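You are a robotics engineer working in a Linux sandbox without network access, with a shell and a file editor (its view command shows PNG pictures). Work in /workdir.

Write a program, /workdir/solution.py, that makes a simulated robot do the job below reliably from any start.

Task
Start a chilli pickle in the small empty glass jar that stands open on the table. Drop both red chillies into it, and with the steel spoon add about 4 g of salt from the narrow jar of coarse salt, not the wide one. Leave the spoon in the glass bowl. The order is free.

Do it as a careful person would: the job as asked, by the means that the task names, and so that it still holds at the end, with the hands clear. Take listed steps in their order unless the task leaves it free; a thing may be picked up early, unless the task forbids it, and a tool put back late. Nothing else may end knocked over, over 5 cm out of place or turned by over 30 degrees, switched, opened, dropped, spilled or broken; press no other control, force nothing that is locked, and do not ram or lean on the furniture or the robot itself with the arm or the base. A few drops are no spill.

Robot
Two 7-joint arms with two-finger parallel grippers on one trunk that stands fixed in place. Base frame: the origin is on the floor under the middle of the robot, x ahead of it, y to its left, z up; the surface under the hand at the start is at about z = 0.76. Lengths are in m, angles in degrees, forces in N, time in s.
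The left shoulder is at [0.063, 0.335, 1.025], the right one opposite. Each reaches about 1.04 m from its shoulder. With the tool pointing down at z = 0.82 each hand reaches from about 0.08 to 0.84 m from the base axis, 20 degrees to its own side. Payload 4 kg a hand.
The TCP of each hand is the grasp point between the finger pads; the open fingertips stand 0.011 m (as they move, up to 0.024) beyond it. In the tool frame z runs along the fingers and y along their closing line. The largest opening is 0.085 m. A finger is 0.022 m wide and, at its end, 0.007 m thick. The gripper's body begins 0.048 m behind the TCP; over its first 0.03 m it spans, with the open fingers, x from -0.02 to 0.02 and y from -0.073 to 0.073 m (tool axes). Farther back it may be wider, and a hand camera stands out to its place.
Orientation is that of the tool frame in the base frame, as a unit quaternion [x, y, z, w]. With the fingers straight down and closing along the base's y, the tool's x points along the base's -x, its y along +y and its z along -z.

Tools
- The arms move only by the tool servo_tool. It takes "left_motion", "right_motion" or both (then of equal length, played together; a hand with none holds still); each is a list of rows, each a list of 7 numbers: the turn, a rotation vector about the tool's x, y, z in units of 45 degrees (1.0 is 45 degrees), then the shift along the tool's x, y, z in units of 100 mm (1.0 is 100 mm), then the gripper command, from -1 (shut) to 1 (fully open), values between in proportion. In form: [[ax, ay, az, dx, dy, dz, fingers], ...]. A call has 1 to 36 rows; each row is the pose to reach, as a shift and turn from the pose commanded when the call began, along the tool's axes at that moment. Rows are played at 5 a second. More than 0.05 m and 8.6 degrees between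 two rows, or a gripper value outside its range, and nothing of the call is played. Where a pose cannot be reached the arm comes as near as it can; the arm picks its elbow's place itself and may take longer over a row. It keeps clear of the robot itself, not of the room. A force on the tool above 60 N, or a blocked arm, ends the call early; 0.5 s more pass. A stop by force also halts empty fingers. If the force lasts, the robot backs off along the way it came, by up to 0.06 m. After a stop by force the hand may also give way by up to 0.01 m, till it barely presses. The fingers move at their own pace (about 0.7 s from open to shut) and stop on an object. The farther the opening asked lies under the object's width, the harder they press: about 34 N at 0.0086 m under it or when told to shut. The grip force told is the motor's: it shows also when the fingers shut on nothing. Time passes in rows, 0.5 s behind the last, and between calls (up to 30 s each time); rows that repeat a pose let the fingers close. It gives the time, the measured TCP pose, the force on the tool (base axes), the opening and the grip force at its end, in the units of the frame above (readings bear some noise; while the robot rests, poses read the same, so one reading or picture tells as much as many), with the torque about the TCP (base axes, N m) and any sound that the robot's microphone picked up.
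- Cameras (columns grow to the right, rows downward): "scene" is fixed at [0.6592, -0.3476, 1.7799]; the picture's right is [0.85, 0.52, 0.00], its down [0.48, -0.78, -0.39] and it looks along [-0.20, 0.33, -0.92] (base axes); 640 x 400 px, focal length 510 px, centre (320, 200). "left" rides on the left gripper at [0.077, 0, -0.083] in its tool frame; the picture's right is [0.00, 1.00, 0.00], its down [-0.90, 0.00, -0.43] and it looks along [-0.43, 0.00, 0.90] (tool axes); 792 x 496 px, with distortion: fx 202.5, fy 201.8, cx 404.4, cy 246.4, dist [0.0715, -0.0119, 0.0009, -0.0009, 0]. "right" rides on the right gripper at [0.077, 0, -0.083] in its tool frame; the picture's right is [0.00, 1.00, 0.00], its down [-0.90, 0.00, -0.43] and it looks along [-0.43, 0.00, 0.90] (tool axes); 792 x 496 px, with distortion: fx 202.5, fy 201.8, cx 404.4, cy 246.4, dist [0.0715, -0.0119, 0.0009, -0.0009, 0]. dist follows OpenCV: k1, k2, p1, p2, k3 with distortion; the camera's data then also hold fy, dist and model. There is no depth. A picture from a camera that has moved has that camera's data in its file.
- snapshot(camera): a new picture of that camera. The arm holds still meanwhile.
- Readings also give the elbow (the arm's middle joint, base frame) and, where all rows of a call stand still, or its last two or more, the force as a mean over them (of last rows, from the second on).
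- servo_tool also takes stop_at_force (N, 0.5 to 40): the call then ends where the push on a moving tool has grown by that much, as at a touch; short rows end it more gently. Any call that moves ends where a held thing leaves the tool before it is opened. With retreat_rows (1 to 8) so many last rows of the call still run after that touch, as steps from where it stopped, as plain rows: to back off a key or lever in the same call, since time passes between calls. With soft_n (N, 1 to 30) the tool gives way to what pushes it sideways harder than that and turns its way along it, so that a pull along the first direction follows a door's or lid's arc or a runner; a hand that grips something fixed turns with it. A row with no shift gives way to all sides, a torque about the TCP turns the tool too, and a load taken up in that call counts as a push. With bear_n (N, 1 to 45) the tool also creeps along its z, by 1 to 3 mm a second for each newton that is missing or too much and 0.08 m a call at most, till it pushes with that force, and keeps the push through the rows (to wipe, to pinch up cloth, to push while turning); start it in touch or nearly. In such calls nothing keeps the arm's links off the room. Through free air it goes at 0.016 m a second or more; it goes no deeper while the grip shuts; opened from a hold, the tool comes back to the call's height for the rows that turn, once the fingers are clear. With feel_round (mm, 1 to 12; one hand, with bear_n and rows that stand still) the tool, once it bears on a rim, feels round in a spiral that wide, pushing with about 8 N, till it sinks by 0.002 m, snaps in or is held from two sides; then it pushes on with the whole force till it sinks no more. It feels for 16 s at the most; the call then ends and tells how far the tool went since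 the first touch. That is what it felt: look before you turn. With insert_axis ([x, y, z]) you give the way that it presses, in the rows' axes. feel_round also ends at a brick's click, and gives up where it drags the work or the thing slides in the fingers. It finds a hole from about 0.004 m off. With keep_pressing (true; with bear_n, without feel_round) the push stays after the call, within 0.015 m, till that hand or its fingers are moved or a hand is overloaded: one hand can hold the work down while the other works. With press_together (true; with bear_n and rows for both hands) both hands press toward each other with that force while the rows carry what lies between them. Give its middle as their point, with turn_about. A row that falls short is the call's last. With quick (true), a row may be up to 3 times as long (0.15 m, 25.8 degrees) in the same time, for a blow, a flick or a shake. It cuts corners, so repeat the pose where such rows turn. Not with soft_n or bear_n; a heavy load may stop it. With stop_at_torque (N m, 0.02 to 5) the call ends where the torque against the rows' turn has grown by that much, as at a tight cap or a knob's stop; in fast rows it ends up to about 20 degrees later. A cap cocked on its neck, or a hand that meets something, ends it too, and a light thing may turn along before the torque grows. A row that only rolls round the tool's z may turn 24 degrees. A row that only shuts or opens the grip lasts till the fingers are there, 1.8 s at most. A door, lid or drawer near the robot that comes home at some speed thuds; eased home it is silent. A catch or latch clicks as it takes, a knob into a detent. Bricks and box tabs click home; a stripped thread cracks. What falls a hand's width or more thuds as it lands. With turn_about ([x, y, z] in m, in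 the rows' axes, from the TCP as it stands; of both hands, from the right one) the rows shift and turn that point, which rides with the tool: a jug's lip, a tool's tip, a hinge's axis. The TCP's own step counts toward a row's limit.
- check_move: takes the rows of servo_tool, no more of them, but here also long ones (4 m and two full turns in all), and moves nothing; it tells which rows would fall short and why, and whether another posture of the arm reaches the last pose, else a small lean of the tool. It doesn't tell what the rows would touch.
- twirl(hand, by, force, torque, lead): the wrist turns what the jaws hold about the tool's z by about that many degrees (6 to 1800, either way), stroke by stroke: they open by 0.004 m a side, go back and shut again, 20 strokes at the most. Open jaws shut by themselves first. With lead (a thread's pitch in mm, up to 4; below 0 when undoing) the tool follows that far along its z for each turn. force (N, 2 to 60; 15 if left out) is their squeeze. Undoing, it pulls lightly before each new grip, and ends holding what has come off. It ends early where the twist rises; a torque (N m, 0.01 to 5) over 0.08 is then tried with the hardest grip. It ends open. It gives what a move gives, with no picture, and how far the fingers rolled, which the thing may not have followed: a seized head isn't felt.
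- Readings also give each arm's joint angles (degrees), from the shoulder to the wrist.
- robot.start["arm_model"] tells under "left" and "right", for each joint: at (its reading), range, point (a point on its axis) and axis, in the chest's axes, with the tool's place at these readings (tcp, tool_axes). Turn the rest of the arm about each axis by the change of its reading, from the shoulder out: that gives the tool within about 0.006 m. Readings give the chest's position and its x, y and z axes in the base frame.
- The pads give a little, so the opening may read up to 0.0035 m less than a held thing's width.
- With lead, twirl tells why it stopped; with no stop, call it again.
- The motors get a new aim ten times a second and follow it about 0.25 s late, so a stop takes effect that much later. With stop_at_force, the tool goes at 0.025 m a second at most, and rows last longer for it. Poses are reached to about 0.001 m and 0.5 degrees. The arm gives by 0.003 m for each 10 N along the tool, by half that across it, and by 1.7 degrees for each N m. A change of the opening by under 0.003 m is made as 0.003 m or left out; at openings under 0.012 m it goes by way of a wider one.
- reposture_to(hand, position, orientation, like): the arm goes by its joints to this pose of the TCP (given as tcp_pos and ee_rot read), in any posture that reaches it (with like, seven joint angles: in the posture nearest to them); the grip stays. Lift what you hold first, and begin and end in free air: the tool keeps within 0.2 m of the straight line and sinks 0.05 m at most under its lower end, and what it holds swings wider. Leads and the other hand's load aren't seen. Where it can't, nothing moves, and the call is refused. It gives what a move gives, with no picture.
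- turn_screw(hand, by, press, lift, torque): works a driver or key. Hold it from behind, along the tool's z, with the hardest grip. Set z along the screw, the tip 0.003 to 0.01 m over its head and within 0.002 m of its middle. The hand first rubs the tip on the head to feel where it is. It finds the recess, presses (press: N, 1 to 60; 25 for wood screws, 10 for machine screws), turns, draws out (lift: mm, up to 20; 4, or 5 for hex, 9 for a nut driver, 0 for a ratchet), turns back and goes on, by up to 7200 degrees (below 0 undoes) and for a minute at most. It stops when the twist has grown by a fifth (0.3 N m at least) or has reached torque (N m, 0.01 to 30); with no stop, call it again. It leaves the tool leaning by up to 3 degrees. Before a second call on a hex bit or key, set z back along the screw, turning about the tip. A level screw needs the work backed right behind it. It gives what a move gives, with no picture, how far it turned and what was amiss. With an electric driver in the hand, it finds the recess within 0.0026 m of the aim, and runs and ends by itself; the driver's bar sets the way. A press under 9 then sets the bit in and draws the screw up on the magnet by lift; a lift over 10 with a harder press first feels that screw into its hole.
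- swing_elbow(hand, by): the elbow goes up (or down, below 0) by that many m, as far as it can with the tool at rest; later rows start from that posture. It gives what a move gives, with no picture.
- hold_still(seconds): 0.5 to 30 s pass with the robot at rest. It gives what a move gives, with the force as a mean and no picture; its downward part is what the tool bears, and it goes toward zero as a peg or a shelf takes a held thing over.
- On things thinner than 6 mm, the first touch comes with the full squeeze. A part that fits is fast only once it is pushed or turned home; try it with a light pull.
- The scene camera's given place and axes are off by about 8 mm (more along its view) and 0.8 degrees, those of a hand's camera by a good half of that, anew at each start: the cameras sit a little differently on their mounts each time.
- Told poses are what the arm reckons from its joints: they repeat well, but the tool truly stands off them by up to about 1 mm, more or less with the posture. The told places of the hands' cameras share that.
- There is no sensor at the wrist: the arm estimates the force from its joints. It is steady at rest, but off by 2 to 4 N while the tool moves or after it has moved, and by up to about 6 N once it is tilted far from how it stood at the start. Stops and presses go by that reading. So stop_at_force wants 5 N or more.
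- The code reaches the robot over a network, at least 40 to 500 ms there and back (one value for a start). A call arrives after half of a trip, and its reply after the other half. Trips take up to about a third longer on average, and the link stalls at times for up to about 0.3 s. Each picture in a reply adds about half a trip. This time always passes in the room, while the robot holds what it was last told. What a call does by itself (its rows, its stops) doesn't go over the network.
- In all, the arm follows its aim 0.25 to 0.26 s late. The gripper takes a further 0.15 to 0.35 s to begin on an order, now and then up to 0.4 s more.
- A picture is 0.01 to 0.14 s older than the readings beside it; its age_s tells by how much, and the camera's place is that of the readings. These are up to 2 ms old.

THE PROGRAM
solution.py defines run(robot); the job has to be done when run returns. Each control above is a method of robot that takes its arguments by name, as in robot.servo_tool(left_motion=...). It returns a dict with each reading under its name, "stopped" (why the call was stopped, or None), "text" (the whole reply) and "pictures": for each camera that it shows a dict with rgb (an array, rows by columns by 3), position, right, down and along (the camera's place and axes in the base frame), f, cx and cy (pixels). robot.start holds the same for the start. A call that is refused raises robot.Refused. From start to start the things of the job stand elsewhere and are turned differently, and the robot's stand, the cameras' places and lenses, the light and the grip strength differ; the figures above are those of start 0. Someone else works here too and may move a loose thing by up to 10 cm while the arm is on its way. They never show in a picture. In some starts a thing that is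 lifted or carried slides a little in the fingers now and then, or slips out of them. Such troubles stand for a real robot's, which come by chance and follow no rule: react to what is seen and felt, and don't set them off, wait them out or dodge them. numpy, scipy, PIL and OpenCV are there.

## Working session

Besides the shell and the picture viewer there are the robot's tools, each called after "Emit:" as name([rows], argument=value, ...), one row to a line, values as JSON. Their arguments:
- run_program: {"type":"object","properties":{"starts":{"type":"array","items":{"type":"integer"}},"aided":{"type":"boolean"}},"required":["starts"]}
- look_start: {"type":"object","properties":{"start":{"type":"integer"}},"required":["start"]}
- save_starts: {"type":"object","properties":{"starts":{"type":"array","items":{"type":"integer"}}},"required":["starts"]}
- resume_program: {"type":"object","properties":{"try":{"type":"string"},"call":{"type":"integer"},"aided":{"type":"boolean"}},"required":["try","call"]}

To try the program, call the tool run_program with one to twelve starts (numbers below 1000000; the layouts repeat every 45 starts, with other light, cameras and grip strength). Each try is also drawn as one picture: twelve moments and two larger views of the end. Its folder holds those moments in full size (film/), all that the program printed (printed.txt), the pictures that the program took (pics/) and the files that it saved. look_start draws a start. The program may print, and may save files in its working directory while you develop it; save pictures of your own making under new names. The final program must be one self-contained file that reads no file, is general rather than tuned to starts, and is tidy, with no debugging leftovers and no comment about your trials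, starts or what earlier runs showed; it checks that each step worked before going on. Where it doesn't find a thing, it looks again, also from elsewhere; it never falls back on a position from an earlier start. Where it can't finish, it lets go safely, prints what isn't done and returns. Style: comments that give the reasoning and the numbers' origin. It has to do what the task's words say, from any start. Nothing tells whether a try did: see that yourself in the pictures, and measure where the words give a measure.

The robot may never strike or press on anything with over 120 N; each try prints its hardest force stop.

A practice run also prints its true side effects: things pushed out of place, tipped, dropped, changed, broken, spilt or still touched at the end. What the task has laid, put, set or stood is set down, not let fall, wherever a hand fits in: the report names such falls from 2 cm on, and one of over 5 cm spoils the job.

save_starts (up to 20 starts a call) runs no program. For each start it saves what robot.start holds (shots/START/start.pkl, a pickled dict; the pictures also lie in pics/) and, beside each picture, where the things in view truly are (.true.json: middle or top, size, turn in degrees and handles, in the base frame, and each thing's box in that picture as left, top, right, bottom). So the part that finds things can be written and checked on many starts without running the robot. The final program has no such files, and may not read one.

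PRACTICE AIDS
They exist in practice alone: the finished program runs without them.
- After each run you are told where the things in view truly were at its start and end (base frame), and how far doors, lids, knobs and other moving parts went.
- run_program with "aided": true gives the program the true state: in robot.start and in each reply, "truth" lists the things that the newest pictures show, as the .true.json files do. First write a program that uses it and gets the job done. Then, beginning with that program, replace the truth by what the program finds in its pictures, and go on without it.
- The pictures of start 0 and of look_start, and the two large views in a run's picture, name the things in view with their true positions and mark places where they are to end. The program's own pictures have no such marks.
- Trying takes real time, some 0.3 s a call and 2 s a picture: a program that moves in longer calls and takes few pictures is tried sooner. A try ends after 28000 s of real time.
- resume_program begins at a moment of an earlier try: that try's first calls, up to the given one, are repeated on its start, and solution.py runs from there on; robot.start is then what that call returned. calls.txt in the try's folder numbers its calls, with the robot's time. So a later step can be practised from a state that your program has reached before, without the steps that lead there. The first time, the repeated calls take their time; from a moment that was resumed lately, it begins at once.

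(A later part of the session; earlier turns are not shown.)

```bash
cd /workdir && cat src/10_geometry.py src/20_camera.py
```

```text
import itertools

import cv2
import numpy as np
from scipy import ndimage
from scipy.optimize import least_squares, minimize
from scipy.spatial.transform import Rotation

UP = np.array([0.0, 0.0, 1.0])
HANDS = ("left", "right")
TABLE = 0.76


def unit(v):
    v = np.asarray(v, float)
    return v / np.linalg.norm(v)


def heading(azimuth, dip=0.0):
    """Unit vector at that azimuth, dip degrees below the level."""
    a, d = np.radians(azimuth), np.radians(dip)
    return np.array([np.cos(a) * np.cos(d), np.sin(a) * np.cos(d), -np.sin(d)])


def azimuth_of(v):
    return float(np.degrees(np.arctan2(v[1], v[0])))


def dip_of(v):
    return float(np.degrees(np.arcsin(np.clip(-unit(v)[2], -1, 1))))


def wrap(degrees):
    return (degrees + 180.0) % 360.0 - 180.0


def turn(axis, degrees):
    return Rotation.from_rotvec(unit(axis) * np.radians(degrees)).as_matrix()


def axes(z, x):
    """Rotation whose third column is z and whose first is as near to x as can be."""
    z = unit(z)
    x = unit(np.asarray(x, float) - z * np.dot(x, z))
    return np.column_stack([x, np.cross(z, x), z])


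def pose(position=(0, 0, 0), rotation=np.eye(3)):
    T = np.eye(4)
    T[:3, :3], T[:3, 3] = rotation, position
    return T


def inverse(T):
    return pose(-T[:3, :3].T @ T[:3, 3], T[:3, :3].T)


def carry(T, points):
    return np.asarray(points, float) @ T[:3, :3].T + T[:3, 3]


def shifted(T, by):
    return pose(T[:3, 3] + by, T[:3, :3])


def swung(T, point, axis, degrees):
    """T turned about the line through point."""
    R = turn(axis, degrees)
    return pose(point + R @ (T[:3, 3] - point), R @ T[:3, :3])


def gap(A, B):
    """Distance (m) and angle (degrees) between two poses."""
    cos = (np.trace(A[:3, :3].T @ B[:3, :3]) - 1) / 2
    return np.linalg.norm(A[:3, 3] - B[:3, 3]), np.degrees(np.arccos(np.clip(cos, -1, 1)))


def line(A, B, step=0.04, swing=7.5):
    """Poses from A (left out) to B, no more than step and swing apart."""
    distance, angle = gap(A, B)
    n = max(1, int(np.ceil(max(distance / step, angle / swing))))
    spin = Rotation.from_matrix(A[:3, :3].T @ B[:3, :3]).as_rotvec()
    return [pose(A[:3, 3] + (B[:3, 3] - A[:3, 3]) * k / n,
                 A[:3, :3] @ Rotation.from_rotvec(spin * k / n).as_matrix()) for k in range(1, n + 1)]


def route(poses, step=0.04, swing=7.5):
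    return [T for A, B in zip(poses, poses[1:]) for T in line(A, B, step, swing)]


def circle(centre, radius, normal=UP, n=72):
    R = axes(normal, [0.36, 0.8, 0.48])
    t = np.arange(n) * 2 * np.pi / n
    return np.asarray(centre) + radius * (np.outer(np.cos(t), R[:, 0]) + np.outer(np.sin(t), R[:, 1]))


# ---------------------------------------------------------------- cameras

class Picture:
    """One picture with its camera. mount (shift and rotation vector, camera axes) is the
    correction to the told place; all pictures of a camera share the same array."""

    def __init__(self, data, mount, name):
        self.name, self.mount, self.rgb = name, mount, np.ascontiguousarray(data["rgb"])
        told = np.column_stack([data["right"], data["down"], data["along"]])
        self.told = pose(data["position"], Rotation.from_matrix(told).as_matrix())
        self.focal = np.array([data["f"], data.get("fy", data["f"])])
        self.centre = np.array([data["cx"], data["cy"]]) - 0.5
        self.dist = np.array(data.get("dist", np.zeros(5)), float)
        self.opening = 0.085

    def place(self, mount=None):
        m = self.mount if mount is None else mount
        return self.told @ pose(m[:3], Rotation.from_rotvec(m[3:]).as_matrix())

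    @property
    def eye(self):
        return self.place()[:3, 3]

    def project(self, points):
        c = carry(inverse(self.place()), points)
        x, y = np.moveaxis(c[..., :2] / np.maximum(c[..., 2:], 1e-4), -1, 0)
        r = np.minimum(x * x + y * y, 6.0)      # beyond the corners the polynomial folds back
        k1, k2, p1, p2 = self.dist[:4]
        g = 1 + k1 * r + k2 * r * r
        return np.stack([x * g + 2 * p1 * x * y + p2 * (r + 2 * x * x),
                         y * g + 2 * p2 * x * y + p1 * (r + 2 * y * y)], -1) * self.focal + self.centre

    def bearings(self, pixels):
        """Lines of sight in the camera's own axes."""
        seen = ((np.asarray(pixels, float) - self.centre) / self.focal).reshape(-1, 1, 2)
        flat = cv2.undistortPointsIter(seen, np.eye(3), self.dist, None, None, (1, 20, 0))[:, 0]
        return np.column_stack([flat, np.ones(len(flat))])

    def on_level(self, pixels, z):
        T = self.place()
        rays = self.bearings(pixels) @ T[:3, :3].T
        return T[:3, 3] + rays * ((z - T[2, 3]) / rays[:, 2])[:, None]

    def sample(self, image, points):
        pixels = self.project(points).astype(np.float32)
        count = pixels.size // 2
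        flat = np.resize(pixels, (-(-count // 512), 512, 2))        # remap takes no very long rows
        values = cv2.remap(image, flat, None, cv2.INTER_LINEAR).reshape((-1,) + image.shape[2:])
        return values[:count].reshape(pixels.shape[:-1] + image.shape[2:])

    def free(self):
        """1 where the picture shows the room and not the camera's own gripper. The outline is
        that of the fingers and their links, drawn a little too large."""
        mask = np.ones(self.rgb.shape[:2], np.uint8)
        k = self.opening / 0.085
        side = np.array([[0, 500], [0, 375 + 35 * (1 - k)], [-4 + 72 * k, 352], [-4 + 66 * k, 268], [32 + 76 * k, 268],
                         [70 + 70 * k, 312], [125 + 90 * k, 325 + 15 * k], [400, 470], [400, 500]])
        side[:, 0] = np.maximum(side[:, 0], 0)
        for sign in (-1, 1):
            cv2.fillPoly(mask, [np.int32(side * [sign, 1] + [self.centre[0], 0])], 0)
        return mask

    def shows(self, points):
        return self.sample(self.free().astype(np.float32), points) > 0.99

    def grain(self, points):
        """Size of a pixel at these points, on a level surface (mean of both directions)."""
        rays = np.asarray(points) - self.eye
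        distance = np.linalg.norm(rays, axis=-1)
        return distance / self.focal[0] / np.sqrt(np.maximum(-rays[..., 2] / distance, 0.05))


class Grid:
    """Level raster in the base frame: rows run along x, columns along y."""

    def __init__(self, low, high, step):
        self.low, self.step = np.array(low[:2], float), step
        self.shape = tuple(int(round((b - a) / step)) + 1 for a, b in zip(low[:2], high[:2]))

    @classmethod
    def around(cls, centre, reach, step):
        return cls(np.array(centre[:2]) - reach, np.array(centre[:2]) + reach, step)

    def points(self, z):
        cells = np.moveaxis(np.indices(self.shape), 0, -1)
        return self.at(cells, z)

    def at(self, cells, z):
        xy = self.low + np.asarray(cells, float) * self.step
        return np.concatenate([xy, np.full(xy.shape[:-1] + (1,), z)], -1)

    def cell(self, points):
        return (np.asarray(points)[..., :2] - self.low) / self.step


def blur(image, sigma):
    return cv2.GaussianBlur(image, (0, 0), sigma)


def peak(score):
    """Place of the highest value, to a fraction of a cell."""
    i, j = np.unravel_index(np.argmax(score), score.shape)
    place = np.array([i, j], float)
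    if 0 < i < score.shape[0] - 1 and 0 < j < score.shape[1] - 1:
        for k, (a, b, c) in enumerate((score[i - 1:i + 2, j], score[i, j - 1:j + 2])):
            place[k] += 0.5 * (a - c) / min(a - 2 * b + c, -1e-9)
    return place, float(score[i, j])


def cloth_matches(a, b, reach):
    """Spots of the tablecloth seen in both pictures, as lines of sight in each. reach (cells)
    stays under half of the pattern's 4 cm repeat."""
    grid = Grid((0.15, -0.7), (1.25, 0.7), 0.002)
    points = grid.points(TABLE)
    grains = [p.grain(points) for p in (a, b)]
    usable = a.shows(points) & b.shows(points) & (np.maximum(*grains) < 0.0045)
    half = 13
    usable = cv2.erode(usable.astype(np.uint8), np.ones((2 * half + 7,) * 2, np.uint8), borderValue=0)
    usable[:half + reach + 1] = usable[-half - reach - 1:] = 0
    usable[:, :half + reach + 1] = usable[:, -half - reach - 1:] = 0
    if not usable.any():
        return None
    flat = [blur(p.sample(np.log(p.rgb[..., 1].astype(np.float32) + 12), points), 0.9) for p in (a, b)]
    flat = [f - blur(f, 6) for f in flat]
    corners = cv2.goodFeaturesToTrack(flat[0], 150, 0.02, 12, mask=usable, blockSize=13)
    found = []
    for j, i in [] if corners is None else corners[:, 0].astype(int):
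        w = half + reach
        score = cv2.matchTemplate(flat[1][i - w:i + w + 1, j - w:j + w + 1],
                                  flat[0][i - half:i + half + 1, j - half:j + half + 1], cv2.TM_CCOEFF_NORMED)
        place, best = peak(score)
        if best > 0.75 and np.abs(place - reach).max() < reach - 0.5:
            found.append([i, j, i + place[0] - reach, j + place[1] - reach, np.hypot(grains[0][i, j], grains[1][i, j])])
    if len(found) < 8:
        return None
    found = np.array(found)
    return (a, b, a.bearings(a.project(grid.at(found[:, :2], TABLE))),
            b.bearings(b.project(grid.at(found[:, 2:4], TABLE))), found[:, 4])


def calibrate(pictures, mounts):
    """Finds how each camera sits on its mount: with the right mounts, a spot of the cloth lies
    at the same place in all pictures. The priors are the told errors of the cameras. Returns the
    number of spots that agree."""
    names = sorted({p.name for p in pictures})
    spread = np.tile([0.003, 0.003, 0.006, 0.006, 0.006, 0.006], len(names))

    def misfit(x, pairs):
        trial = dict(zip(names, (x * spread).reshape(-1, 6)))
        parts = [x]
        for a, b, seen_a, seen_b, size in pairs:
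            spots = []
            for p, seen in ((a, seen_a), (b, seen_b)):
                T = p.place(trial[p.name])
                rays = seen @ T[:3, :3].T
                spots.append(T[:2, 3] + rays[:, :2] * ((TABLE - T[2, 3]) / rays[:, 2:]))
            error = (spots[0] - spots[1]) / (0.3 * size[:, None] + 0.0003)
            parts.append((error / (1 + np.sum(error ** 2, 1, keepdims=True) / 4) ** 0.35).ravel())
        return np.concatenate(parts)

    x = np.concatenate([mounts[n] for n in names]) / spread
    agreeing = 0
    for reach in (10, 4):
        pairs = [m for a, b in itertools.combinations(pictures, 2) for m in [cloth_matches(a, b, reach)] if m]
        if not pairs:
            break
        fit = least_squares(misfit, x, args=(pairs,), max_nfev=25)
        x = fit.x
        for n, m in zip(names, (x * spread).reshape(-1, 6)):
            mounts[n][:] = m
        agreeing = int(np.sum(np.hypot(*fit.fun[len(x):].reshape(-1, 2).T) < 1.2))
    return agreeing
```

```bash
cd /workdir && cat src/30_arms.py
```

```text
# ---------------------------------------------------------------- the arms and what is in their way

class Arm:
    """Kinematics of one arm from the told model. Every method works on a batch of postures."""

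    def __init__(self, start, hand):
        model, chest = start["arm_model"][hand], np.array(start["chest position"])
        self.zero, self.limits = np.radians(model["at"]), np.radians(model["range"])
        self.points = np.array(model["point"]) + chest
        self.axes = np.array([unit(a) for a in model["axis"]])
        self.shoulder = self.points[1]
        self.tool = pose(np.array(model["tcp"]) + chest,
                         Rotation.from_matrix(np.array(model["tool_axes"]).T).as_matrix())
        self.twists = np.zeros((7, 4, 4))
        for twist, axis, point in zip(self.twists, self.axes, self.points):
            twist[:3, :3] = np.cross(axis, np.eye(3)).T
            twist[:3, 3] = -np.cross(axis, point)

    def forward(self, q):
        """Tool pose, and a point and the direction of each joint axis."""
        t = (q - self.zero)[..., None, None]
        links = np.eye(4) + np.sin(t) * self.twists + (1 - np.cos(t)) * (self.twists @ self.twists)
        for i in range(1, 7):
            links[..., i, :, :] = links[..., i - 1, :, :] @ links[..., i, :, :]
        R = links[..., :3, :3]
        return (links[..., 6, :, :] @ self.tool, (R @ self.points[..., None])[..., 0] + links[..., :3, 3],
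                (R @ self.axes[..., None])[..., 0])

    def approach(self, q, goal, rounds, frozen=()):
        """Least joint motion toward the goals, which is also how the robot follows its rows.
        Returns the postures and how far they fall short (m; a radian counts as 0.3 m)."""
        for k in range(rounds + 1):
            T, points, directions = self.forward(q)
            spin = Rotation.from_matrix(goal[:, :3, :3] @ T[:, :3, :3].transpose(0, 2, 1)).as_rotvec()
            error = np.hstack([goal[:, :3, 3] - T[:, :3, 3], 0.3 * spin])
            if k == rounds:
                return q, np.linalg.norm(error, axis=1)
            J = np.concatenate([np.cross(directions, T[:, None, :3, 3] - points), 0.3 * directions], 2)
            J[:, list(frozen)] = 0
            step = (J @ np.linalg.solve(J.transpose(0, 2, 1) @ J + 1e-4 * np.eye(6), error[..., None]))[..., 0]
            step *= np.minimum(1, 0.4 / (np.abs(step).max(1, keepdims=True) + 1e-9))
            q = np.clip(q + step, *self.limits.T)

    def follow(self, q, paths):
        """Postures and shortfalls along paths of tool poses; short paths wait at their end."""
        postures, shortfalls = [], []
        for k in range(max(map(len, paths))):
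            q, short = self.approach(q, np.array([p[min(k, len(p) - 1)] for p in paths]), 3)
            postures.append(q)
            shortfalls.append(short)
        return np.stack(postures, 1), np.stack(shortfalls, 1)

    def upright(self, goals):
        """For each goal the two postures with the elbow on top: wrist bent one way or the other."""
        goals = np.repeat(np.array(goals), 2, 0)
        upper, fore, hand = 0.421, 0.314, 0.31          # link lengths, from the told model
        wrist = goals[:, :3, 3] - hand * goals[:, :3, 2] - self.shoulder
        span = np.clip(np.linalg.norm(wrist, axis=1), 0.25, 0.73)
        q = np.zeros((len(goals), 7))
        q[:, 0] = -np.arctan2(wrist[:, 1], wrist[:, 0])
        q[:, 1] = (np.arctan2(np.hypot(wrist[:, 0], wrist[:, 1]), wrist[:, 2])
                   - np.arccos((upper ** 2 + span ** 2 - fore ** 2) / (2 * upper * span)))
        q[:, 3] = np.arccos((span ** 2 - upper ** 2 - fore ** 2) / (2 * upper * fore))
        # The three wrist joints are Euler angles about their axes as they stand at zero.
        T, _, directions = self.forward(q)
        z, y = directions[:, 4], directions[:, 5]
        y = y - z * np.sum(y * z, 1, keepdims=True)
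        B = np.stack([np.cross(y, z), y, z], 2)
        rest = B.transpose(0, 2, 1) @ goals[:, :3, :3] @ T[:, :3, :3].transpose(0, 2, 1) @ B
        side = np.tile([1.0, -1.0], len(goals) // 2)
        q[:, 4] = np.arctan2(side * rest[:, 1, 2], side * rest[:, 0, 2])
        q[:, 5] = side * np.arccos(np.clip(rest[:, 2, 2], -1, 1))
        q[:, 6] = np.arctan2(side * rest[:, 2, 1], -side * rest[:, 2, 0]) * np.sign(np.sum(z * directions[:, 6], 1))
        return self.approach(np.clip(q, *self.limits.T), goals, 6)[0]

    def strain(self, q):
        """Cost of a posture: joints near their ends, the arm nearly stretched, the elbow swung aside."""
        room = np.degrees(np.minimum(q - self.limits[:, 0], self.limits[:, 1] - q))
        stretched = np.maximum(0, 30 - np.degrees(q[..., 3])) / 20
        return np.sum((np.maximum(0, 14 - room) / 8) ** 2, -1) + stretched ** 2 + (q[..., 2] / 1.3) ** 2

    def balls(self, q, opening, load):
        """The arm, the hand and its load as balls (x, y, z, radius). The hand's are measured from
        side views: fingers, knuckles, body, the camera, the boxes beside and behind it."""
        half = opening / 2
        hand = [(0, s * y, z, r) for s in (-1, 1) for y, z, r in
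                ((half + 0.004, 0.005, 0.011), (half + 0.012, -0.02, 0.014), (0.03 + 0.55 * half, -0.055, 0.02))]
        hand += [(0, 0, -0.078, 0.028), (0, 0, -0.125, 0.039), (0, 0, -0.18, 0.038), (0, 0, -0.24, 0.041),
                 (0.082, 0, -0.097, 0.026), (-0.04, 0, -0.098, 0.022),
                 (0.065, 0.025, -0.152, 0.027), (0.065, -0.025, -0.152, 0.027)]
        hand = np.array(hand + list(load))
        T, points, _ = self.forward(q)
        centres = hand[:, :3] @ np.swapaxes(T[..., :3, :3], -1, -2) + T[..., None, :3, 3]
        shoulder, elbow, wrist = (points[..., i:i + 1, :] for i in (1, 3, 5))
        share = np.array([[0.25], [0.5], [0.75], [1.0]])
        centres = np.concatenate([centres, elbow + share * (wrist - elbow), shoulder + share * (elbow - shoulder)], -2)
        radii = np.concatenate([hand[:, 3], [0.05, 0.05, 0.05, 0.056, 0.055, 0.055, 0.055, 0.062]])
        return np.concatenate([centres, np.broadcast_to(radii[:, None], centres.shape[:-1] + (1,))], -1)


class Room:
    """What stands on the table: a height map of everything that hides the cloth, and the glass
    things, which hide nothing, as upright cylinders (x, y, radius, top)."""
    UNSEEN = TABLE + 0.125      # where the cloth was not seen, something as tall as the jars may stand

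    def __init__(self):
        self.grid = Grid((0.1, -0.8), (1.3, 0.8), 0.005)
        self.heights = np.full(self.grid.shape, self.UNSEEN)
        self.glass = {}

    def survey(self, pictures):
        """Where two pictures show the same piece of cloth, both lines of sight to it are free.
        The map holds the highest point that no such line passes through."""
        fine = Grid((0.1, -0.8), (1.3, 0.8), 0.0025)
        points = fine.points(TABLE)
        flats, usable = [], []
        for p in pictures:
            flat = blur(p.sample(np.log(p.rgb[..., 1].astype(np.float32) + 12), points), 1.3)
            flats.append(flat - blur(flat, 5))
            usable.append(p.shows(points) & (p.grain(points) < 0.006))
        cloth = np.zeros((len(pictures),) + fine.shape, np.float32)
        for a, b in itertools.combinations(range(len(pictures)), 2):
            alike = 2 * blur(flats[a] * flats[b], 3) / (blur(flats[a] ** 2 + flats[b] ** 2, 3) + 0.0004)
            same = cv2.morphologyEx(np.uint8((alike > 0.75) & usable[a] & usable[b]), cv2.MORPH_OPEN, np.ones((7, 7)))
            cloth[[a, b]] += same
        levels = np.arange(TABLE + 0.01, self.UNSEEN, 0.01)
        solid = np.ones((len(levels),) + self.grid.shape, bool)
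        for layer, z in zip(solid, levels):
            for p, seen in zip(pictures, cloth):
                cells = fine.cell(p.eye + (self.grid.points(z) - p.eye) * (p.eye[2] - TABLE) / (p.eye[2] - z))
                layer &= cv2.remap(seen, np.float32(cells[..., 1]), np.float32(cells[..., 0]), cv2.INTER_NEAREST) == 0
        # What floats was only hidden: a thing stands on the table, and overhangs its foot by 15 mm at most.
        solid = ndimage.binary_opening(solid, np.ones((1, 3, 3)))
        standing = solid & ndimage.maximum_filter(np.logical_and.accumulate(solid), (1, 7, 7))
        self.heights = np.max(np.where(standing, levels[:, None, None] + 0.005, TABLE), 0)

    def clear(self, centre, radius):
        self.heights[np.linalg.norm(self.grid.points(0)[..., :2] - centre[:2], axis=-1) < radius] = TABLE

    def height(self, points):
        cells = np.rint(self.grid.cell(points)).astype(int)
        return self.heights[tuple(np.clip(cells[..., k], 0, self.grid.shape[k] - 1) for k in (0, 1))]

    def crowding(self, balls, margin, skip=()):
        """How deep (m) the balls, grown by margin, reach into things, at the worst."""
        centres, radii = balls[..., :3], balls[..., 3] + margin
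        worst = np.zeros(radii.shape)
        low = centres[..., 2] - radii < self.UNSEEN
        c, r = centres[low], radii[low]
        deep = np.zeros(len(r))
        underside = np.vstack([-UP, circle(-0.55 * UP, 0.83, n=8)])
        for direction in underside:
            points = c + r[:, None] * direction
            top = self.height(points)
            deep = np.maximum(deep, np.where(top > TABLE, top, TABLE - margin - 0.006) - points[:, 2])
        deep = np.minimum(deep, 0.012)          # the map is coarse and errs on the tall side
        for name, (x, y, radius, top) in self.glass.items():
            if name not in skip:
                outside = np.hypot(c[:, 0] - x, c[:, 1] - y) - radius
                above = c[:, 2] - top
                away = np.where(np.maximum(outside, above) > 0,
                                np.hypot(np.maximum(outside, 0), np.maximum(above, 0)), np.maximum(outside, above))
                deep = np.maximum(deep, r - away)
        worst[low] = deep
        return worst


class GiveUp(Exception):
    """A step cannot be done; the text says why."""


class Hands:
    """The robot: its readings, its pictures, and moves that are checked against the model first."""

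    def __init__(self, robot):
        self.robot, self.now = robot, robot.start
        self.arms = {h: Arm(robot.start, h) for h in HANDS}
        self.aim = {h: self.tool(h) for h in HANDS}
        self.grip = {h: 1.0 for h in HANDS}
        self.load = {h: [] for h in HANDS}
        self.mounts = {name: np.zeros(6) for name in HANDS}
        self.room = Room()

    def tool(self, hand):
        return pose(self.now[hand + "_tcp_pos"], Rotation.from_quat(self.now[hand + "_ee_rot"]).as_matrix())

    def joints(self, hand):
        return np.radians(self.now[hand + "_joint angles"])

    def opening(self, hand):
        return self.now[hand + "_gripper_width"]

    def picture(self, camera, reply=None):
        reply = reply or self.robot.snapshot(camera=camera)
        picture = Picture(reply["pictures"][camera], self.mounts[camera], camera)
        picture.opening, picture.tool = self.opening(camera), self.tool(camera)
        return picture

    def play(self, hand, path, opening=None, **options):
        """Runs the tool through these poses. Returns whether it got to the last one."""
        if opening is not None:
            self.grip[hand] = float(np.clip(opening / 0.0425 - 1, -1, 1))
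        for first in range(0, len(path), 36):
            part = path[first:first + 36]
            steps = [inverse(self.aim[hand]) @ T for T in part]
            rows = [[*map(float, Rotation.from_matrix(S[:3, :3]).as_rotvec() / (np.pi / 4)),
                     *map(float, S[:3, 3] / 0.1), self.grip[hand]] for S in steps]
            self.now = self.robot.servo_tool(**{hand + "_motion": rows}, **options)
            distance, angle = gap(part[-1], self.tool(hand))
            # Rows count from the commanded pose, which becomes the measured one after a stop.
            reached = not self.now["stopped"] and distance < 0.005 and angle < 2.5
            self.aim[hand] = part[-1] if reached else self.tool(hand)
            if not reached:
                return False
        return True

    def move(self, hand, *poses, step=0.04, swing=7.5, **options):
        return self.play(hand, route([self.aim[hand], *poses], step, swing), **options)

    def fingers(self, hand, opening):
        """A row that only works the fingers lasts till they are there."""
        self.play(hand, [self.aim[hand]], opening)
        return self.opening(hand)

    def costs(self, hand, postures, shortfalls, opening, skip):
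        """One number for each way through these postures; over 100 it must not be taken."""
        arm, other = self.arms[hand], HANDS[1 - HANDS.index(hand)]
        balls = arm.balls(postures, opening, self.load[hand])
        fixed = self.arms[other].balls(self.joints(other), self.opening(other), self.load[other])
        if other in skip:
            fixed = fixed[:0]
        # The arms' own posts and the mast between them, as seen in the scene picture.
        posts = [(x, y, z, 0.05) for x, y in ((0.06, 0.33), (0.06, -0.33), (-0.02, 0)) for z in (0.8, 0.88, 0.96)]
        fixed = np.vstack([fixed, posts, [(-0.02, 0, z, 0.04) for z in np.arange(1.04, 1.6, 0.08)]])
        moving = balls[..., :-4, :]
        flat = moving.reshape(-1, 4)
        apart = np.sqrt(np.maximum(np.sum(flat[:, :3] ** 2, 1)[:, None] + np.sum(fixed[:, :3] ** 2, 1)
                                   - 2 * flat[:, :3] @ fixed[:, :3].T, 0)) - flat[:, 3:] - fixed[:, 3]
        apart = apart.min(1).reshape(len(postures), -1).min(1)
        deep = self.room.crowding(balls, 0.012, skip).max(1)
        jerk = np.degrees(np.abs(np.diff(postures, axis=1, prepend=postures[:, :1]))).max((1, 2))
        return (arm.strain(postures).max(1) + arm.strain(postures[:, -1]) + 1000 * (shortfalls.max(1) > 0.003)
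                + np.sum((deep / 0.003) ** 2, 1) + 200 * (deep.max(1) > 0.0121)
                + (np.maximum(0, 0.02 - apart) / 0.003) ** 2 + (np.maximum(0, jerk - 18) / 10) ** 2)

    def rank(self, hand, options, opening=None, skip=()):
        """options are (penalty, key poses). Tries each from the elbow-up postures at its first pose;
        returns (cost, index, posture) of those that can be done, best first."""
        arm = self.arms[hand]
        starts = arm.upright([keys[0] for _, keys in options])
        paths = [[keys[0]] + route(keys, 0.04, 12) for _, keys in options for _ in range(2)]
        cost = self.costs(hand, *arm.follow(starts, paths), opening or self.opening(hand), skip)
        total = cost + np.repeat([penalty for penalty, _ in options], 2)
        return [(total[k], k // 2, starts[k]) for k in np.argsort(total) if cost[k] < 100]

    def reach(self, hand, options, opening=None, skip=(), steady=False, step=0.045, swing=8.0):
        """Brings the tool to the first pose of the best option and returns that option's index.
        Ways there are straight or by the joints, and arched more or less; steady allows only
        straight ones, which keep a load level."""
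        arm, here, q = self.arms[hand], self.aim[hand], self.joints(hand)
        width = opening or self.opening(hand)
        ranked = self.rank(hand, options, opening, skip)
        if not ranked:
            raise GiveUp("the %s hand has no clear way to the place" % hand)
        ways = []
        for _, index, goal in ranked[:10]:
            first = options[index][1][0]
            shapes = [line(here, first, 0.02, 4)]
            if not steady:
                shapes.append(list(arm.forward(np.linspace(q, goal, 40)[1:-1])[0]) + [first])
            for shape, arch in itertools.product(shapes, (0, 0.06, 0.13)):
                rise = arch * np.minimum(1, 5 * np.minimum(s := np.linspace(0, 1, len(shape) + 1)[1:], 1 - s))
                ways.append((index, thin([here] + [shifted(T, UP * z) for T, z in zip(shape, rise)], step, swing)))
        postures, shortfalls = arm.follow(np.tile(q, (len(ways), 1)), [way for _, way in ways])
        cost = self.costs(hand, postures, shortfalls, width, skip)
        # With the elbow raised on arrival, what comes after depends only on which way the wrist is bent.
        after = {(index, goal[5] > 0): total for total, index, goal in ranked}
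        total = cost + 1000 * (cost >= 100) + [after.get((index, end[5] > 0), 1000) + 0.03 * len(way)
                                              for (index, way), end in zip(ways, postures[:, -1])]
        index, way = ways[int(np.argmin(total))]
        if total.min() < (1000 if steady else ranked[0][0] + 12):
            if not self.play(hand, way, opening):
                raise GiveUp("the %s hand did not get through" % hand)
            self.raise_elbow(hand)
            if steady or self.can(hand, options[index][1], skip):
                return index
        elif steady:
            raise GiveUp("the %s hand has no level way to the place" % hand)
        self.change_posture(hand, options[ranked[0][1]][1][0], ranked[0][2], opening)
        return ranked[0][1]

    def can(self, hand, keys, skip=()):
        """Whether the tool can go through these poses from the present posture."""
        way = self.arms[hand].follow(self.joints(hand)[None], [route([self.aim[hand], *keys], 0.04, 12)])
        return self.costs(hand, *way, self.opening(hand), skip)[0] < 100

    def raise_elbow(self, hand):
        """Following the tool lets the elbow drift aside, and the more so the further it has drifted."""
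        arm = self.arms[hand]
        elbows = arm.forward(np.vstack([arm.upright([self.aim[hand]])[0], self.joints(hand)]))[1][:, 3]
        if elbows[0, 2] - elbows[1, 2] > 0.015:
            self.now = self.robot.swing_elbow(hand=hand, by=float(elbows[0, 2] - elbows[1, 2]))
            DEBUG('   elbow', hand, (elbows[0] - elbows[1]).round(3), np.degrees(self.joints(hand)).round(), gap(self.aim[hand], self.tool(hand)), self.now['time_s'])

    def change_posture(self, hand, target, goal, opening):
        """Goes by the joints, high above everything, where following the tool ends in a bad posture."""
        arm = self.arms[hand]
        lift = UP * max(0, 1.05 - self.aim[hand][2, 3])
        if lift[2] > 0.01:
            self.move(hand, shifted(self.aim[hand], lift))
        high = shifted(target, UP * max(0, 1.05 - target[2, 3]))
        like = arm.follow(goal[None], [line(target, high)])[0][0, -1]
        try:
            self.now = self.robot.reposture_to(
                hand=hand, position=high[:3, 3].tolist(), like=np.degrees(like).tolist(),
                orientation=Rotation.from_matrix(high[:3, :3]).as_quat().tolist())
        except self.robot.Refused as refusal:
            raise GiveUp("the %s arm cannot change its posture (%s)" % (hand, refusal))
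        self.aim[hand] = self.tool(hand)
        if not self.move(hand, target, opening=opening):
            raise GiveUp("the %s hand did not get through" % hand)


def thin(poses, step, swing):
    """As few rows as step and swing allow along these poses (the first is left out)."""
    fine = route(poses, step / 4, swing / 4)
    rows, last = [], poses[0]
    for T, following in zip(fine, fine[1:]):
        distance, angle = gap(last, following)
        if distance > step or angle > swing:
            rows.append(last := T)
    return rows + [poses[-1]]
```

```bash
cd /workdir && cat src/40_seeing.py src/45_spoon.py src/47_jar.py
```

```text
# ---------------------------------------------------------------- finding the things

# Radius and height of the dark line that each vessel's rim draws, and the radius of its body.
RIMS = {"empty jar": (0.0344, 0.878, 0.040), "salt jar": (0.0305, 0.8835, 0.0375), "glass bowl": (0.0638, 0.8114, 0.065)}
BED = 0.797                 # height of the salt's surface in the standing jar
WORKTOP = np.array([0.72, 0.0]), 0.6        # middle and half width of the part of the table that is in reach


def shade(picture):
    """Log brightness in the mix of colours in which the cloth's red and white nearly cancel,
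    so that what darkens the cloth stands out."""
    return np.log(picture.rgb.astype(np.float32) + 8) @ np.float32([3.0, -1.4, -0.6])


def slid(image, rows, columns):
    """Each cell gets the value that lies so many cells on."""
    return cv2.warpAffine(image, np.float32([[1, 0, columns], [0, 1, rows]]), image.shape[::-1],
                          flags=cv2.INTER_LINEAR | cv2.WARP_INVERSE_MAP)


def ring_votes(picture, grid, radius, z):
    """For a ring round each cell: the share of it that shows as a thin dark line (0 to 1), and
    the weight of that finding, which grows with sharpness and with how much of the ring is in view."""
    points = grid.points(z)
    pixel = picture.grain(points)
    weight = (picture.shows(points) * np.minimum(1, 0.0017 / pixel) ** 2).astype(np.float32)
    flat = blur(picture.sample(blur(shade(picture), 0.5), points), 0.0011 / grid.step)
    scale = (0.002 / grid.step) ** 2
    xx, yy, xy = (cv2.Sobel(flat, cv2.CV_32F, a, b, scale=scale / 4) for a, b in ((0, 2), (2, 0), (1, 1)))
    votes, total = np.zeros((2,) + grid.shape, np.float32)
    for c, s, _ in circle((0, 0, 0), 1, n=48).astype(np.float32):
        across = c * c * xx + 2 * c * s * xy + s * s * yy
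        along = xx + yy - across
        dark = np.clip((across - np.abs(along)) / 0.08, -0.5, 1)       # clipped, so a strong edge counts no more
        votes += slid(dark * weight, c * radius / grid.step, s * radius / grid.step)
        total += slid(weight, c * radius / grid.step, s * radius / grid.step)
    return votes / 48, total / 48


def ring_score(pictures, grid, name):
    """Mean over the pictures; a ring at another height shows in one of them at the most."""
    votes, total = np.sum([ring_votes(p, grid, *RIMS[name][:2]) for p in pictures], 0)
    return votes / (total + 0.25)


def find_vessel(pictures, name, near, reach, apart=()):
    """The best place for that vessel's rim within reach of near, and its score: about 0.5 for the
    real one, under 0.25 for chance. The salt jar must also show its white salt."""
    grid = Grid.around(near, reach + RIMS[name][0] + 0.006, 0.001 if reach < 0.05 else 0.002)
    points = grid.points(BED)
    score = ring_score(pictures, grid, name) * (np.abs(points[..., :2] - near[:2]).max(-1) <= reach)
    if name == "salt jar":
        white = np.clip((0.5 - fused(pictures, [redness(p) for p in pictures], points)) / 0.3, 0, 1)
        score *= 0.4 + 0.6 * blur(white, 0.01 / grid.step)
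    for other in apart:
        score[np.linalg.norm(points[..., :2] - other[:2], axis=-1) < 0.06] = 0
    cell, best = peak(score)
    return grid.at(cell, RIMS[name][1]), best


def redness(picture):
    """How much redder than grey each pixel is, in units of the cloth's range in this picture:
    0 for its palest threads, 1 for its reddest. That takes out the camera's colour cast."""
    red = np.log(picture.rgb.astype(np.float32) + 8) @ np.float32([1, -1, 0])
    points = Grid((0.25, -0.45), (1.1, 0.4), 0.005).points(TABLE)
    cloth = picture.sample(red, points)[picture.shows(points)]
    cloth = cloth[cloth > 0.02] if np.sum(cloth > 0.02) > 500 else np.array([0.1, 0.75])
    pale, deep = np.percentile(cloth, [8, 88])
    return (red - pale) / (deep - pale)


def fused(pictures, images, points):
    """Mean of the pictures' values at these points, with the sharper ones counting more."""
    weights = [p.shows(points) * (0.002 / p.grain(points)) ** 3 for p in pictures]
    values = [p.sample(image, points) for p, image in zip(pictures, images)]
    return np.float32(np.sum(np.multiply(weights, values), 0) / (sum(weights) + 1e-6))


def find_chillies(pictures, grid):
    """Red pods, reddest first: about 70 by 9 mm and twice as red as the cloth, which the dark spike
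    of red pepper is not. Each comes as points along its middle line, from the green stalk to the tip."""
    points = grid.points(TABLE + 0.006)
    red = blur(fused(pictures, [redness(p) for p in pictures], points), 0.001 / grid.step)
    parts = ndimage.label(cv2.morphologyEx(np.uint8(red > 1.55), cv2.MORPH_CLOSE, np.ones((3, 3))))[0]
    pods = []
    for k in 1 + np.flatnonzero(np.bincount(parts.ravel())[1:] * grid.step ** 2 > 0.00015):
        body, strength = points[parts == k], np.percentile(red[parts == k], 80)
        centre = body.mean(0)
        axis = np.linalg.svd(body - centre, full_matrices=False)[2][0]
        side = np.cross(UP, axis)
        s, t = (body - centre) @ axis, (body - centre) @ side
        bend = np.polyfit(s, t, 2)
        length, width = np.ptp(s), 3.5 * np.std(t - np.polyval(bend, s))
        along = np.concatenate([s.min() - [0.012, 0.008], np.linspace(s.min(), s.max(), 9), s.max() + [0.008, 0.012]])
        middle = centre + np.outer(along, axis) + np.outer(np.polyval(bend, along), side)
        beyond = ndimage.map_coordinates(red, grid.cell(middle[[0, 1, -2, -1]]).T, order=1)
        if DEBUG and 0.035 < length < 0.1 and width < 0.02: print('   cand', centre.round(3), 'len %.3f w %.4f str %.2f skew %.4f' % (length, width, strength, s.min() + s.max()), beyond.round(2))
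        if 0.048 < length < 0.09 and width < 0.015 and strength > 1.95:
            pods.append((strength, middle[2:-2][::1 if beyond[:2].sum() < beyond[2:].sum() else -1]))
    return [middle for _, middle in sorted(pods, key=lambda pod: -pod[0])]


# The spoon's frame: origin at the handle's end, z along the handle, x toward the hollow side.
# Rows: distance from the end, half width, height over the handle's plane.
# The bowl is an ellipse of 56 by 37 mm, a little narrower toward the tip.
SPOON = np.array([[0, 0, 0], [2, 3, 0], [5, 4.5, 0], [10, 5.7, 0], [18, 6.5, 0], [35, 6.5, 0], [70, 5.8, 0], [85, 4.2, 0],
                  [98, 3, -1.5], [108, 4, -4]] + [[140 + 28 * np.cos(t), 18.5 * np.sin(t) * (1 - 0.065 * np.cos(t)), -4]
                                                  for t in np.linspace(2.8, 0, 18)]) / 1000
SPOON_SLOPE = 24.4          # of the handle, when the spoon leans on the glass bowl's rim
SPOON_OVERHANG = 0.0585     # how far the handle then sticks out beyond that rim


def spoon_outline(first, last, step=0.0035):
    """Points on the edge of that stretch of the spoon, and the directions out of it."""
    ring = np.vstack([SPOON[:, ::-1], (SPOON[:, ::-1] * [1, -1, 1])[::-1]])
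    run = np.concatenate([[0], np.cumsum(np.linalg.norm(np.diff(ring, axis=0), axis=1))])
    at = np.arange(0.001, run[-1], step)
    edge, ahead = (np.column_stack([np.interp(at + d, run, c) for c in ring.T]) for d in (0, 0.001))
    out = np.cross(ahead - edge, [1, 0, 0])
    keep = (first <= edge[:, 2]) & (edge[:, 2] <= last)
    return edge[keep], (out / np.linalg.norm(out, axis=1, keepdims=True))[keep]


def steel_features(picture):
    """Redness, log brightness, and whether the gripper is in the way."""
    return np.dstack([blur(redness(picture), 0.6), blur(np.log(picture.rgb[..., 0].astype(np.float32) + 8), 0.6),
                      picture.free().astype(np.float32)])


def outline_score(pictures, features, poses, outline, spread=0.0):
    """How well a steel shape fits at each pose, up to 1: grey inside, and either redder outside or
    a step in brightness. Steel mirrors the room, so it may be the darker or the lighter side."""
    edge, out = outline
    score, count = np.zeros((2, len(poses)))
    for p, feature in zip(pictures, features):
        reach = max(spread, 0.0005, 1.1 * np.linalg.norm(carry(poses[0], edge.mean(0)) - p.eye) / p.focal[0])
        inner, outer = (p.sample(feature, (edge + d * out) @ poses[:, :3, :3].transpose(0, 2, 1) + poses[:, None, :3, 3])
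                        for d in (-min(reach, 0.003), reach))
        seen = (inner[..., 2] * outer[..., 2] > 0.99) * min(1, 0.002 / reach + spread / 0.004)
        grey = np.clip((0.55 - inner[..., 0]) / 0.4, 0, 1)
        step = np.tanh((outer[..., 0] - inner[..., 0]) / 0.4) + np.tanh(np.abs(outer[..., 1] - inner[..., 1]) / 0.5)
        score += np.mean(seen * grey * step / 2, 1)
        count += np.mean(seen, 1)
    return score / (count + 0.15)


def climb(score, start, spread, rounds=6, tries=160):
    """Best parameters near start, by sampling ever closer round the best ones so far."""
    random = np.random.default_rng(0)
    best, spread = np.array(start, float), np.array(spread, float)
    for _ in range(rounds):
        trials = np.vstack([best, best + spread * random.standard_normal((tries, len(best)))])
        top = trials[np.argsort(-score(trials))[:tries // 12]]
        best, spread = top[:4].mean(0), 0.3 * spread + 0.8 * top.std(0)
    return best, float(score(best[None])[0])


def spoon_poses(x):
    """Poses from rows of: the handle's end (3), the azimuth it points to, its slope."""
    turns = Rotation.from_euler("ZY", np.column_stack([x[:, 3] + 180, x[:, 4]]), degrees=True).as_matrix()
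    poses = np.tile(np.eye(4), (len(x), 1, 1))
    poses[:, :3, :3], poses[:, :3, 3] = turns @ axes([1, 0, 0], UP), x[:, :3]
    return poses


def leaning(bowl, x):
    """Poses of a spoon that leans in the bowl, from rows of: the azimuth where it lies on the rim,
    its skew from that radius, how far it sticks out, its slope, its lift off the rim."""
    radius = RIMS["glass bowl"][0]
    rim = np.array([bowl[0], bowl[1], 0.8157]) + radius * heading(x[:, 0], 0 * x[:, 0]).T + np.outer(x[:, 4], UP)
    end = rim + x[:, 2:3] * heading(x[:, 0] + x[:, 1], -x[:, 3]).T
    return spoon_poses(np.column_stack([end, x[:, 0] + x[:, 1], x[:, 3]]))


def find_leaning_spoon(pictures, bowl):
    features = [steel_features(p) for p in pictures]
    handle, whole = spoon_outline(0, 0.075), spoon_outline(0, 0.125)
    guesses = np.array(list(itertools.product(range(0, 360, 3), range(-30, 31, 5), (0.05, 0.06, 0.07), [SPOON_SLOPE], [0])))
    guess = guesses[np.argmax(outline_score(pictures, features, leaning(bowl, guesses), handle, 0.003))]
    usual, range_of = np.array([SPOON_OVERHANG, SPOON_SLOPE, 0]), np.array([0.02, 3, 0.002])

    def score(x):
        return (outline_score(pictures, features, leaning(bowl, x), whole)
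                - 0.01 * np.sum(((x[:, 2:] - usual) / range_of) ** 2, 1))

    best, fit = climb(score, guess, [1.5, 3, 0.005, 1, 0.0007])
    DEBUG('   spoon', best.round(4), round(fit, 2))
    return leaning(bowl, best[None])[0], fit


def held_spoon_poses(x):
    """Poses in the tool frame from rows of: the handle's end (3), pitch and yaw. The flat pads
    leave the spoon free to slide and pitch, and little else."""
    poses = np.tile(np.eye(4), (len(x), 1, 1))
    poses[:, :3, :3], poses[:, :3, 3] = Rotation.from_euler("YX", x[:, 3:], degrees=True).as_matrix(), x[:, :3]
    return poses


def fit_held_spoon(picture, tool, guess, close=False):
    """The spoon's pose in the hand whose tool is at that pose, and how well it fits. That hand's own
    camera finds a spoon that has pitched far, but sees it end on; the other's, from close by, shows its bowl exactly."""
    features = [steel_features(picture)]
    outline = spoon_outline(0.115, 1, 0.0015) if close else spoon_outline(0.05, 1)
    usual = np.array([*guess[:3, 3], *Rotation.from_matrix(guess[:3, :3]).as_euler("YXZ", degrees=True)[:2]])
    loose = np.array([0.001, 0.0005, 0.003, 1.5, 1.0] if close else [0.002, 0.0005, 0.003, 8, 0.5])

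    def score(x, spread=0.0):
        return (outline_score([picture], features, tool @ held_spoon_poses(x), outline, spread)
                - 0.004 * np.sum(((x - usual) / loose) ** 2, 1))

    best, _ = climb(lambda x: score(x, 0.0015), usual, loose, rounds=3, tries=600)
    best, fit = climb(score, best, np.minimum(loose / 3, 1))
    DEBUG('   held spoon', close, best.round(4), round(fit, 2), carry(held_spoon_poses(best[None])[0], (-0.004, 0, 0.168)).round(4))
    return held_spoon_poses(best[None])[0], fit


# The salt jar's frame: origin in the middle of its mouth, z up its axis, x away from the hand.
JAR_HEIGHT = 0.1225
# Seen from the hand that holds it, the glass draws dark lines along the rim, the far side of the
# neck's foot and the near side of the shoulder. Rows: radius, depth under the rim, from and to (degrees).
JAR_LINES = ((0.0303, 0, -180, 180), (0.029, 0.0145, -80, 80), (0.0362, 0.027, 125, 235))
JAR_RIM_EDGES = ((0.0313, 0, -180, 180), (0.028, 0, -180, 180))


def held_jar_poses(x):
    """Poses in the tool frame from rows of: the mouth (3) and the axis' lean back toward the hand."""
    poses = np.tile(np.eye(4), (len(x), 1, 1))
    poses[:, :3, :3] = Rotation.from_euler("Y", x[:, 3], degrees=True).as_matrix() @ axes([1, 0, 0], [0, 0, 1])
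    poses[:, :3, 3] = x[:, :3]
    return poses


def fit_held_jar(picture, guess):
    """The jar's pose in the hand, from that hand's own picture, and how well it fits (up to 1)."""
    grey = np.log(picture.rgb.astype(np.float32).mean(2) + 10)
    dark = np.tanh((blur(grey, 6) - blur(grey, 1.8)) / 0.25)
    slope = np.dstack([cv2.Sobel(blur(grey, 1), cv2.CV_32F, a, b, scale=1 / 8) for a, b in ((1, 0), (0, 1))])

    def arcs(x, rows, ahead=0.0):
        points = np.array([r * heading(np.linspace(a, b, 48) + ahead, np.zeros(48)).T - d * UP for r, d, a, b in rows])
        poses = (picture.tool @ held_jar_poses(x))[:, None]
        return points @ poses[..., :3, :3].swapaxes(-1, -2) + poses[..., None, :3, 3]

    def lines(x):
        return picture.sample(dark, arcs(x, JAR_LINES)).mean((1, 2))

    def edges(x):
        points = arcs(x, JAR_RIM_EDGES)
        run = picture.project(arcs(x, JAR_RIM_EDGES, 1.0)) - picture.project(points)
        run /= np.linalg.norm(run, axis=-1, keepdims=True)
        g = picture.sample(slope, points)
        across, along = np.abs(g[..., 0] * run[..., 1] - g[..., 1] * run[..., 0]), np.abs(np.sum(g * run, -1))
        return np.tanh((across - 2 * along) / 0.12).mean((1, 2))

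    # A jar that slides turns about the pads, which lie at the TCP, and moves along its axis or out of them.
    lean = np.degrees(np.arctan2(-guess[2, 2], guess[0, 2]))
    trials = np.array([[*turn([0, 1, 0], more) @ (guess[:3, 3] + up * guess[:3, 2] + out * guess[:3, 0]), lean + more]
                       for more in np.arange(-16, 16.1, 1) for up in np.arange(-0.022, 0.0101, 0.001)
                       for out in np.arange(-0.006, 0.0061, 0.002)])
    starts, rough = [[*guess[:3, 3], lean]], lines(trials)
    for _ in range(6):
        starts.append(trials[np.argmax(rough)])
        rough[np.all(np.abs(trials - starts[-1]) < [0.0015, 1, 0.0015, 2.5], 1)] = -1

    def score(x):
        return (edges(x) + lines(x)) / 2

    fits = [climb(score, start, [0.0007, 0.0007, 0.0007, 1.2], tries=120) for start in starts]
    fits = [climb(score, start, [0.0005, 0.0003, 0.0005, 1.0], tries=120) for start, _ in fits]
    best, fit = max(fits, key=lambda found: found[1])
    DEBUG('   held jar', best.round(4), round(fit, 2), [round(f, 2) for _, f in fits])
    return held_jar_poses(best[None])[0], fit
```

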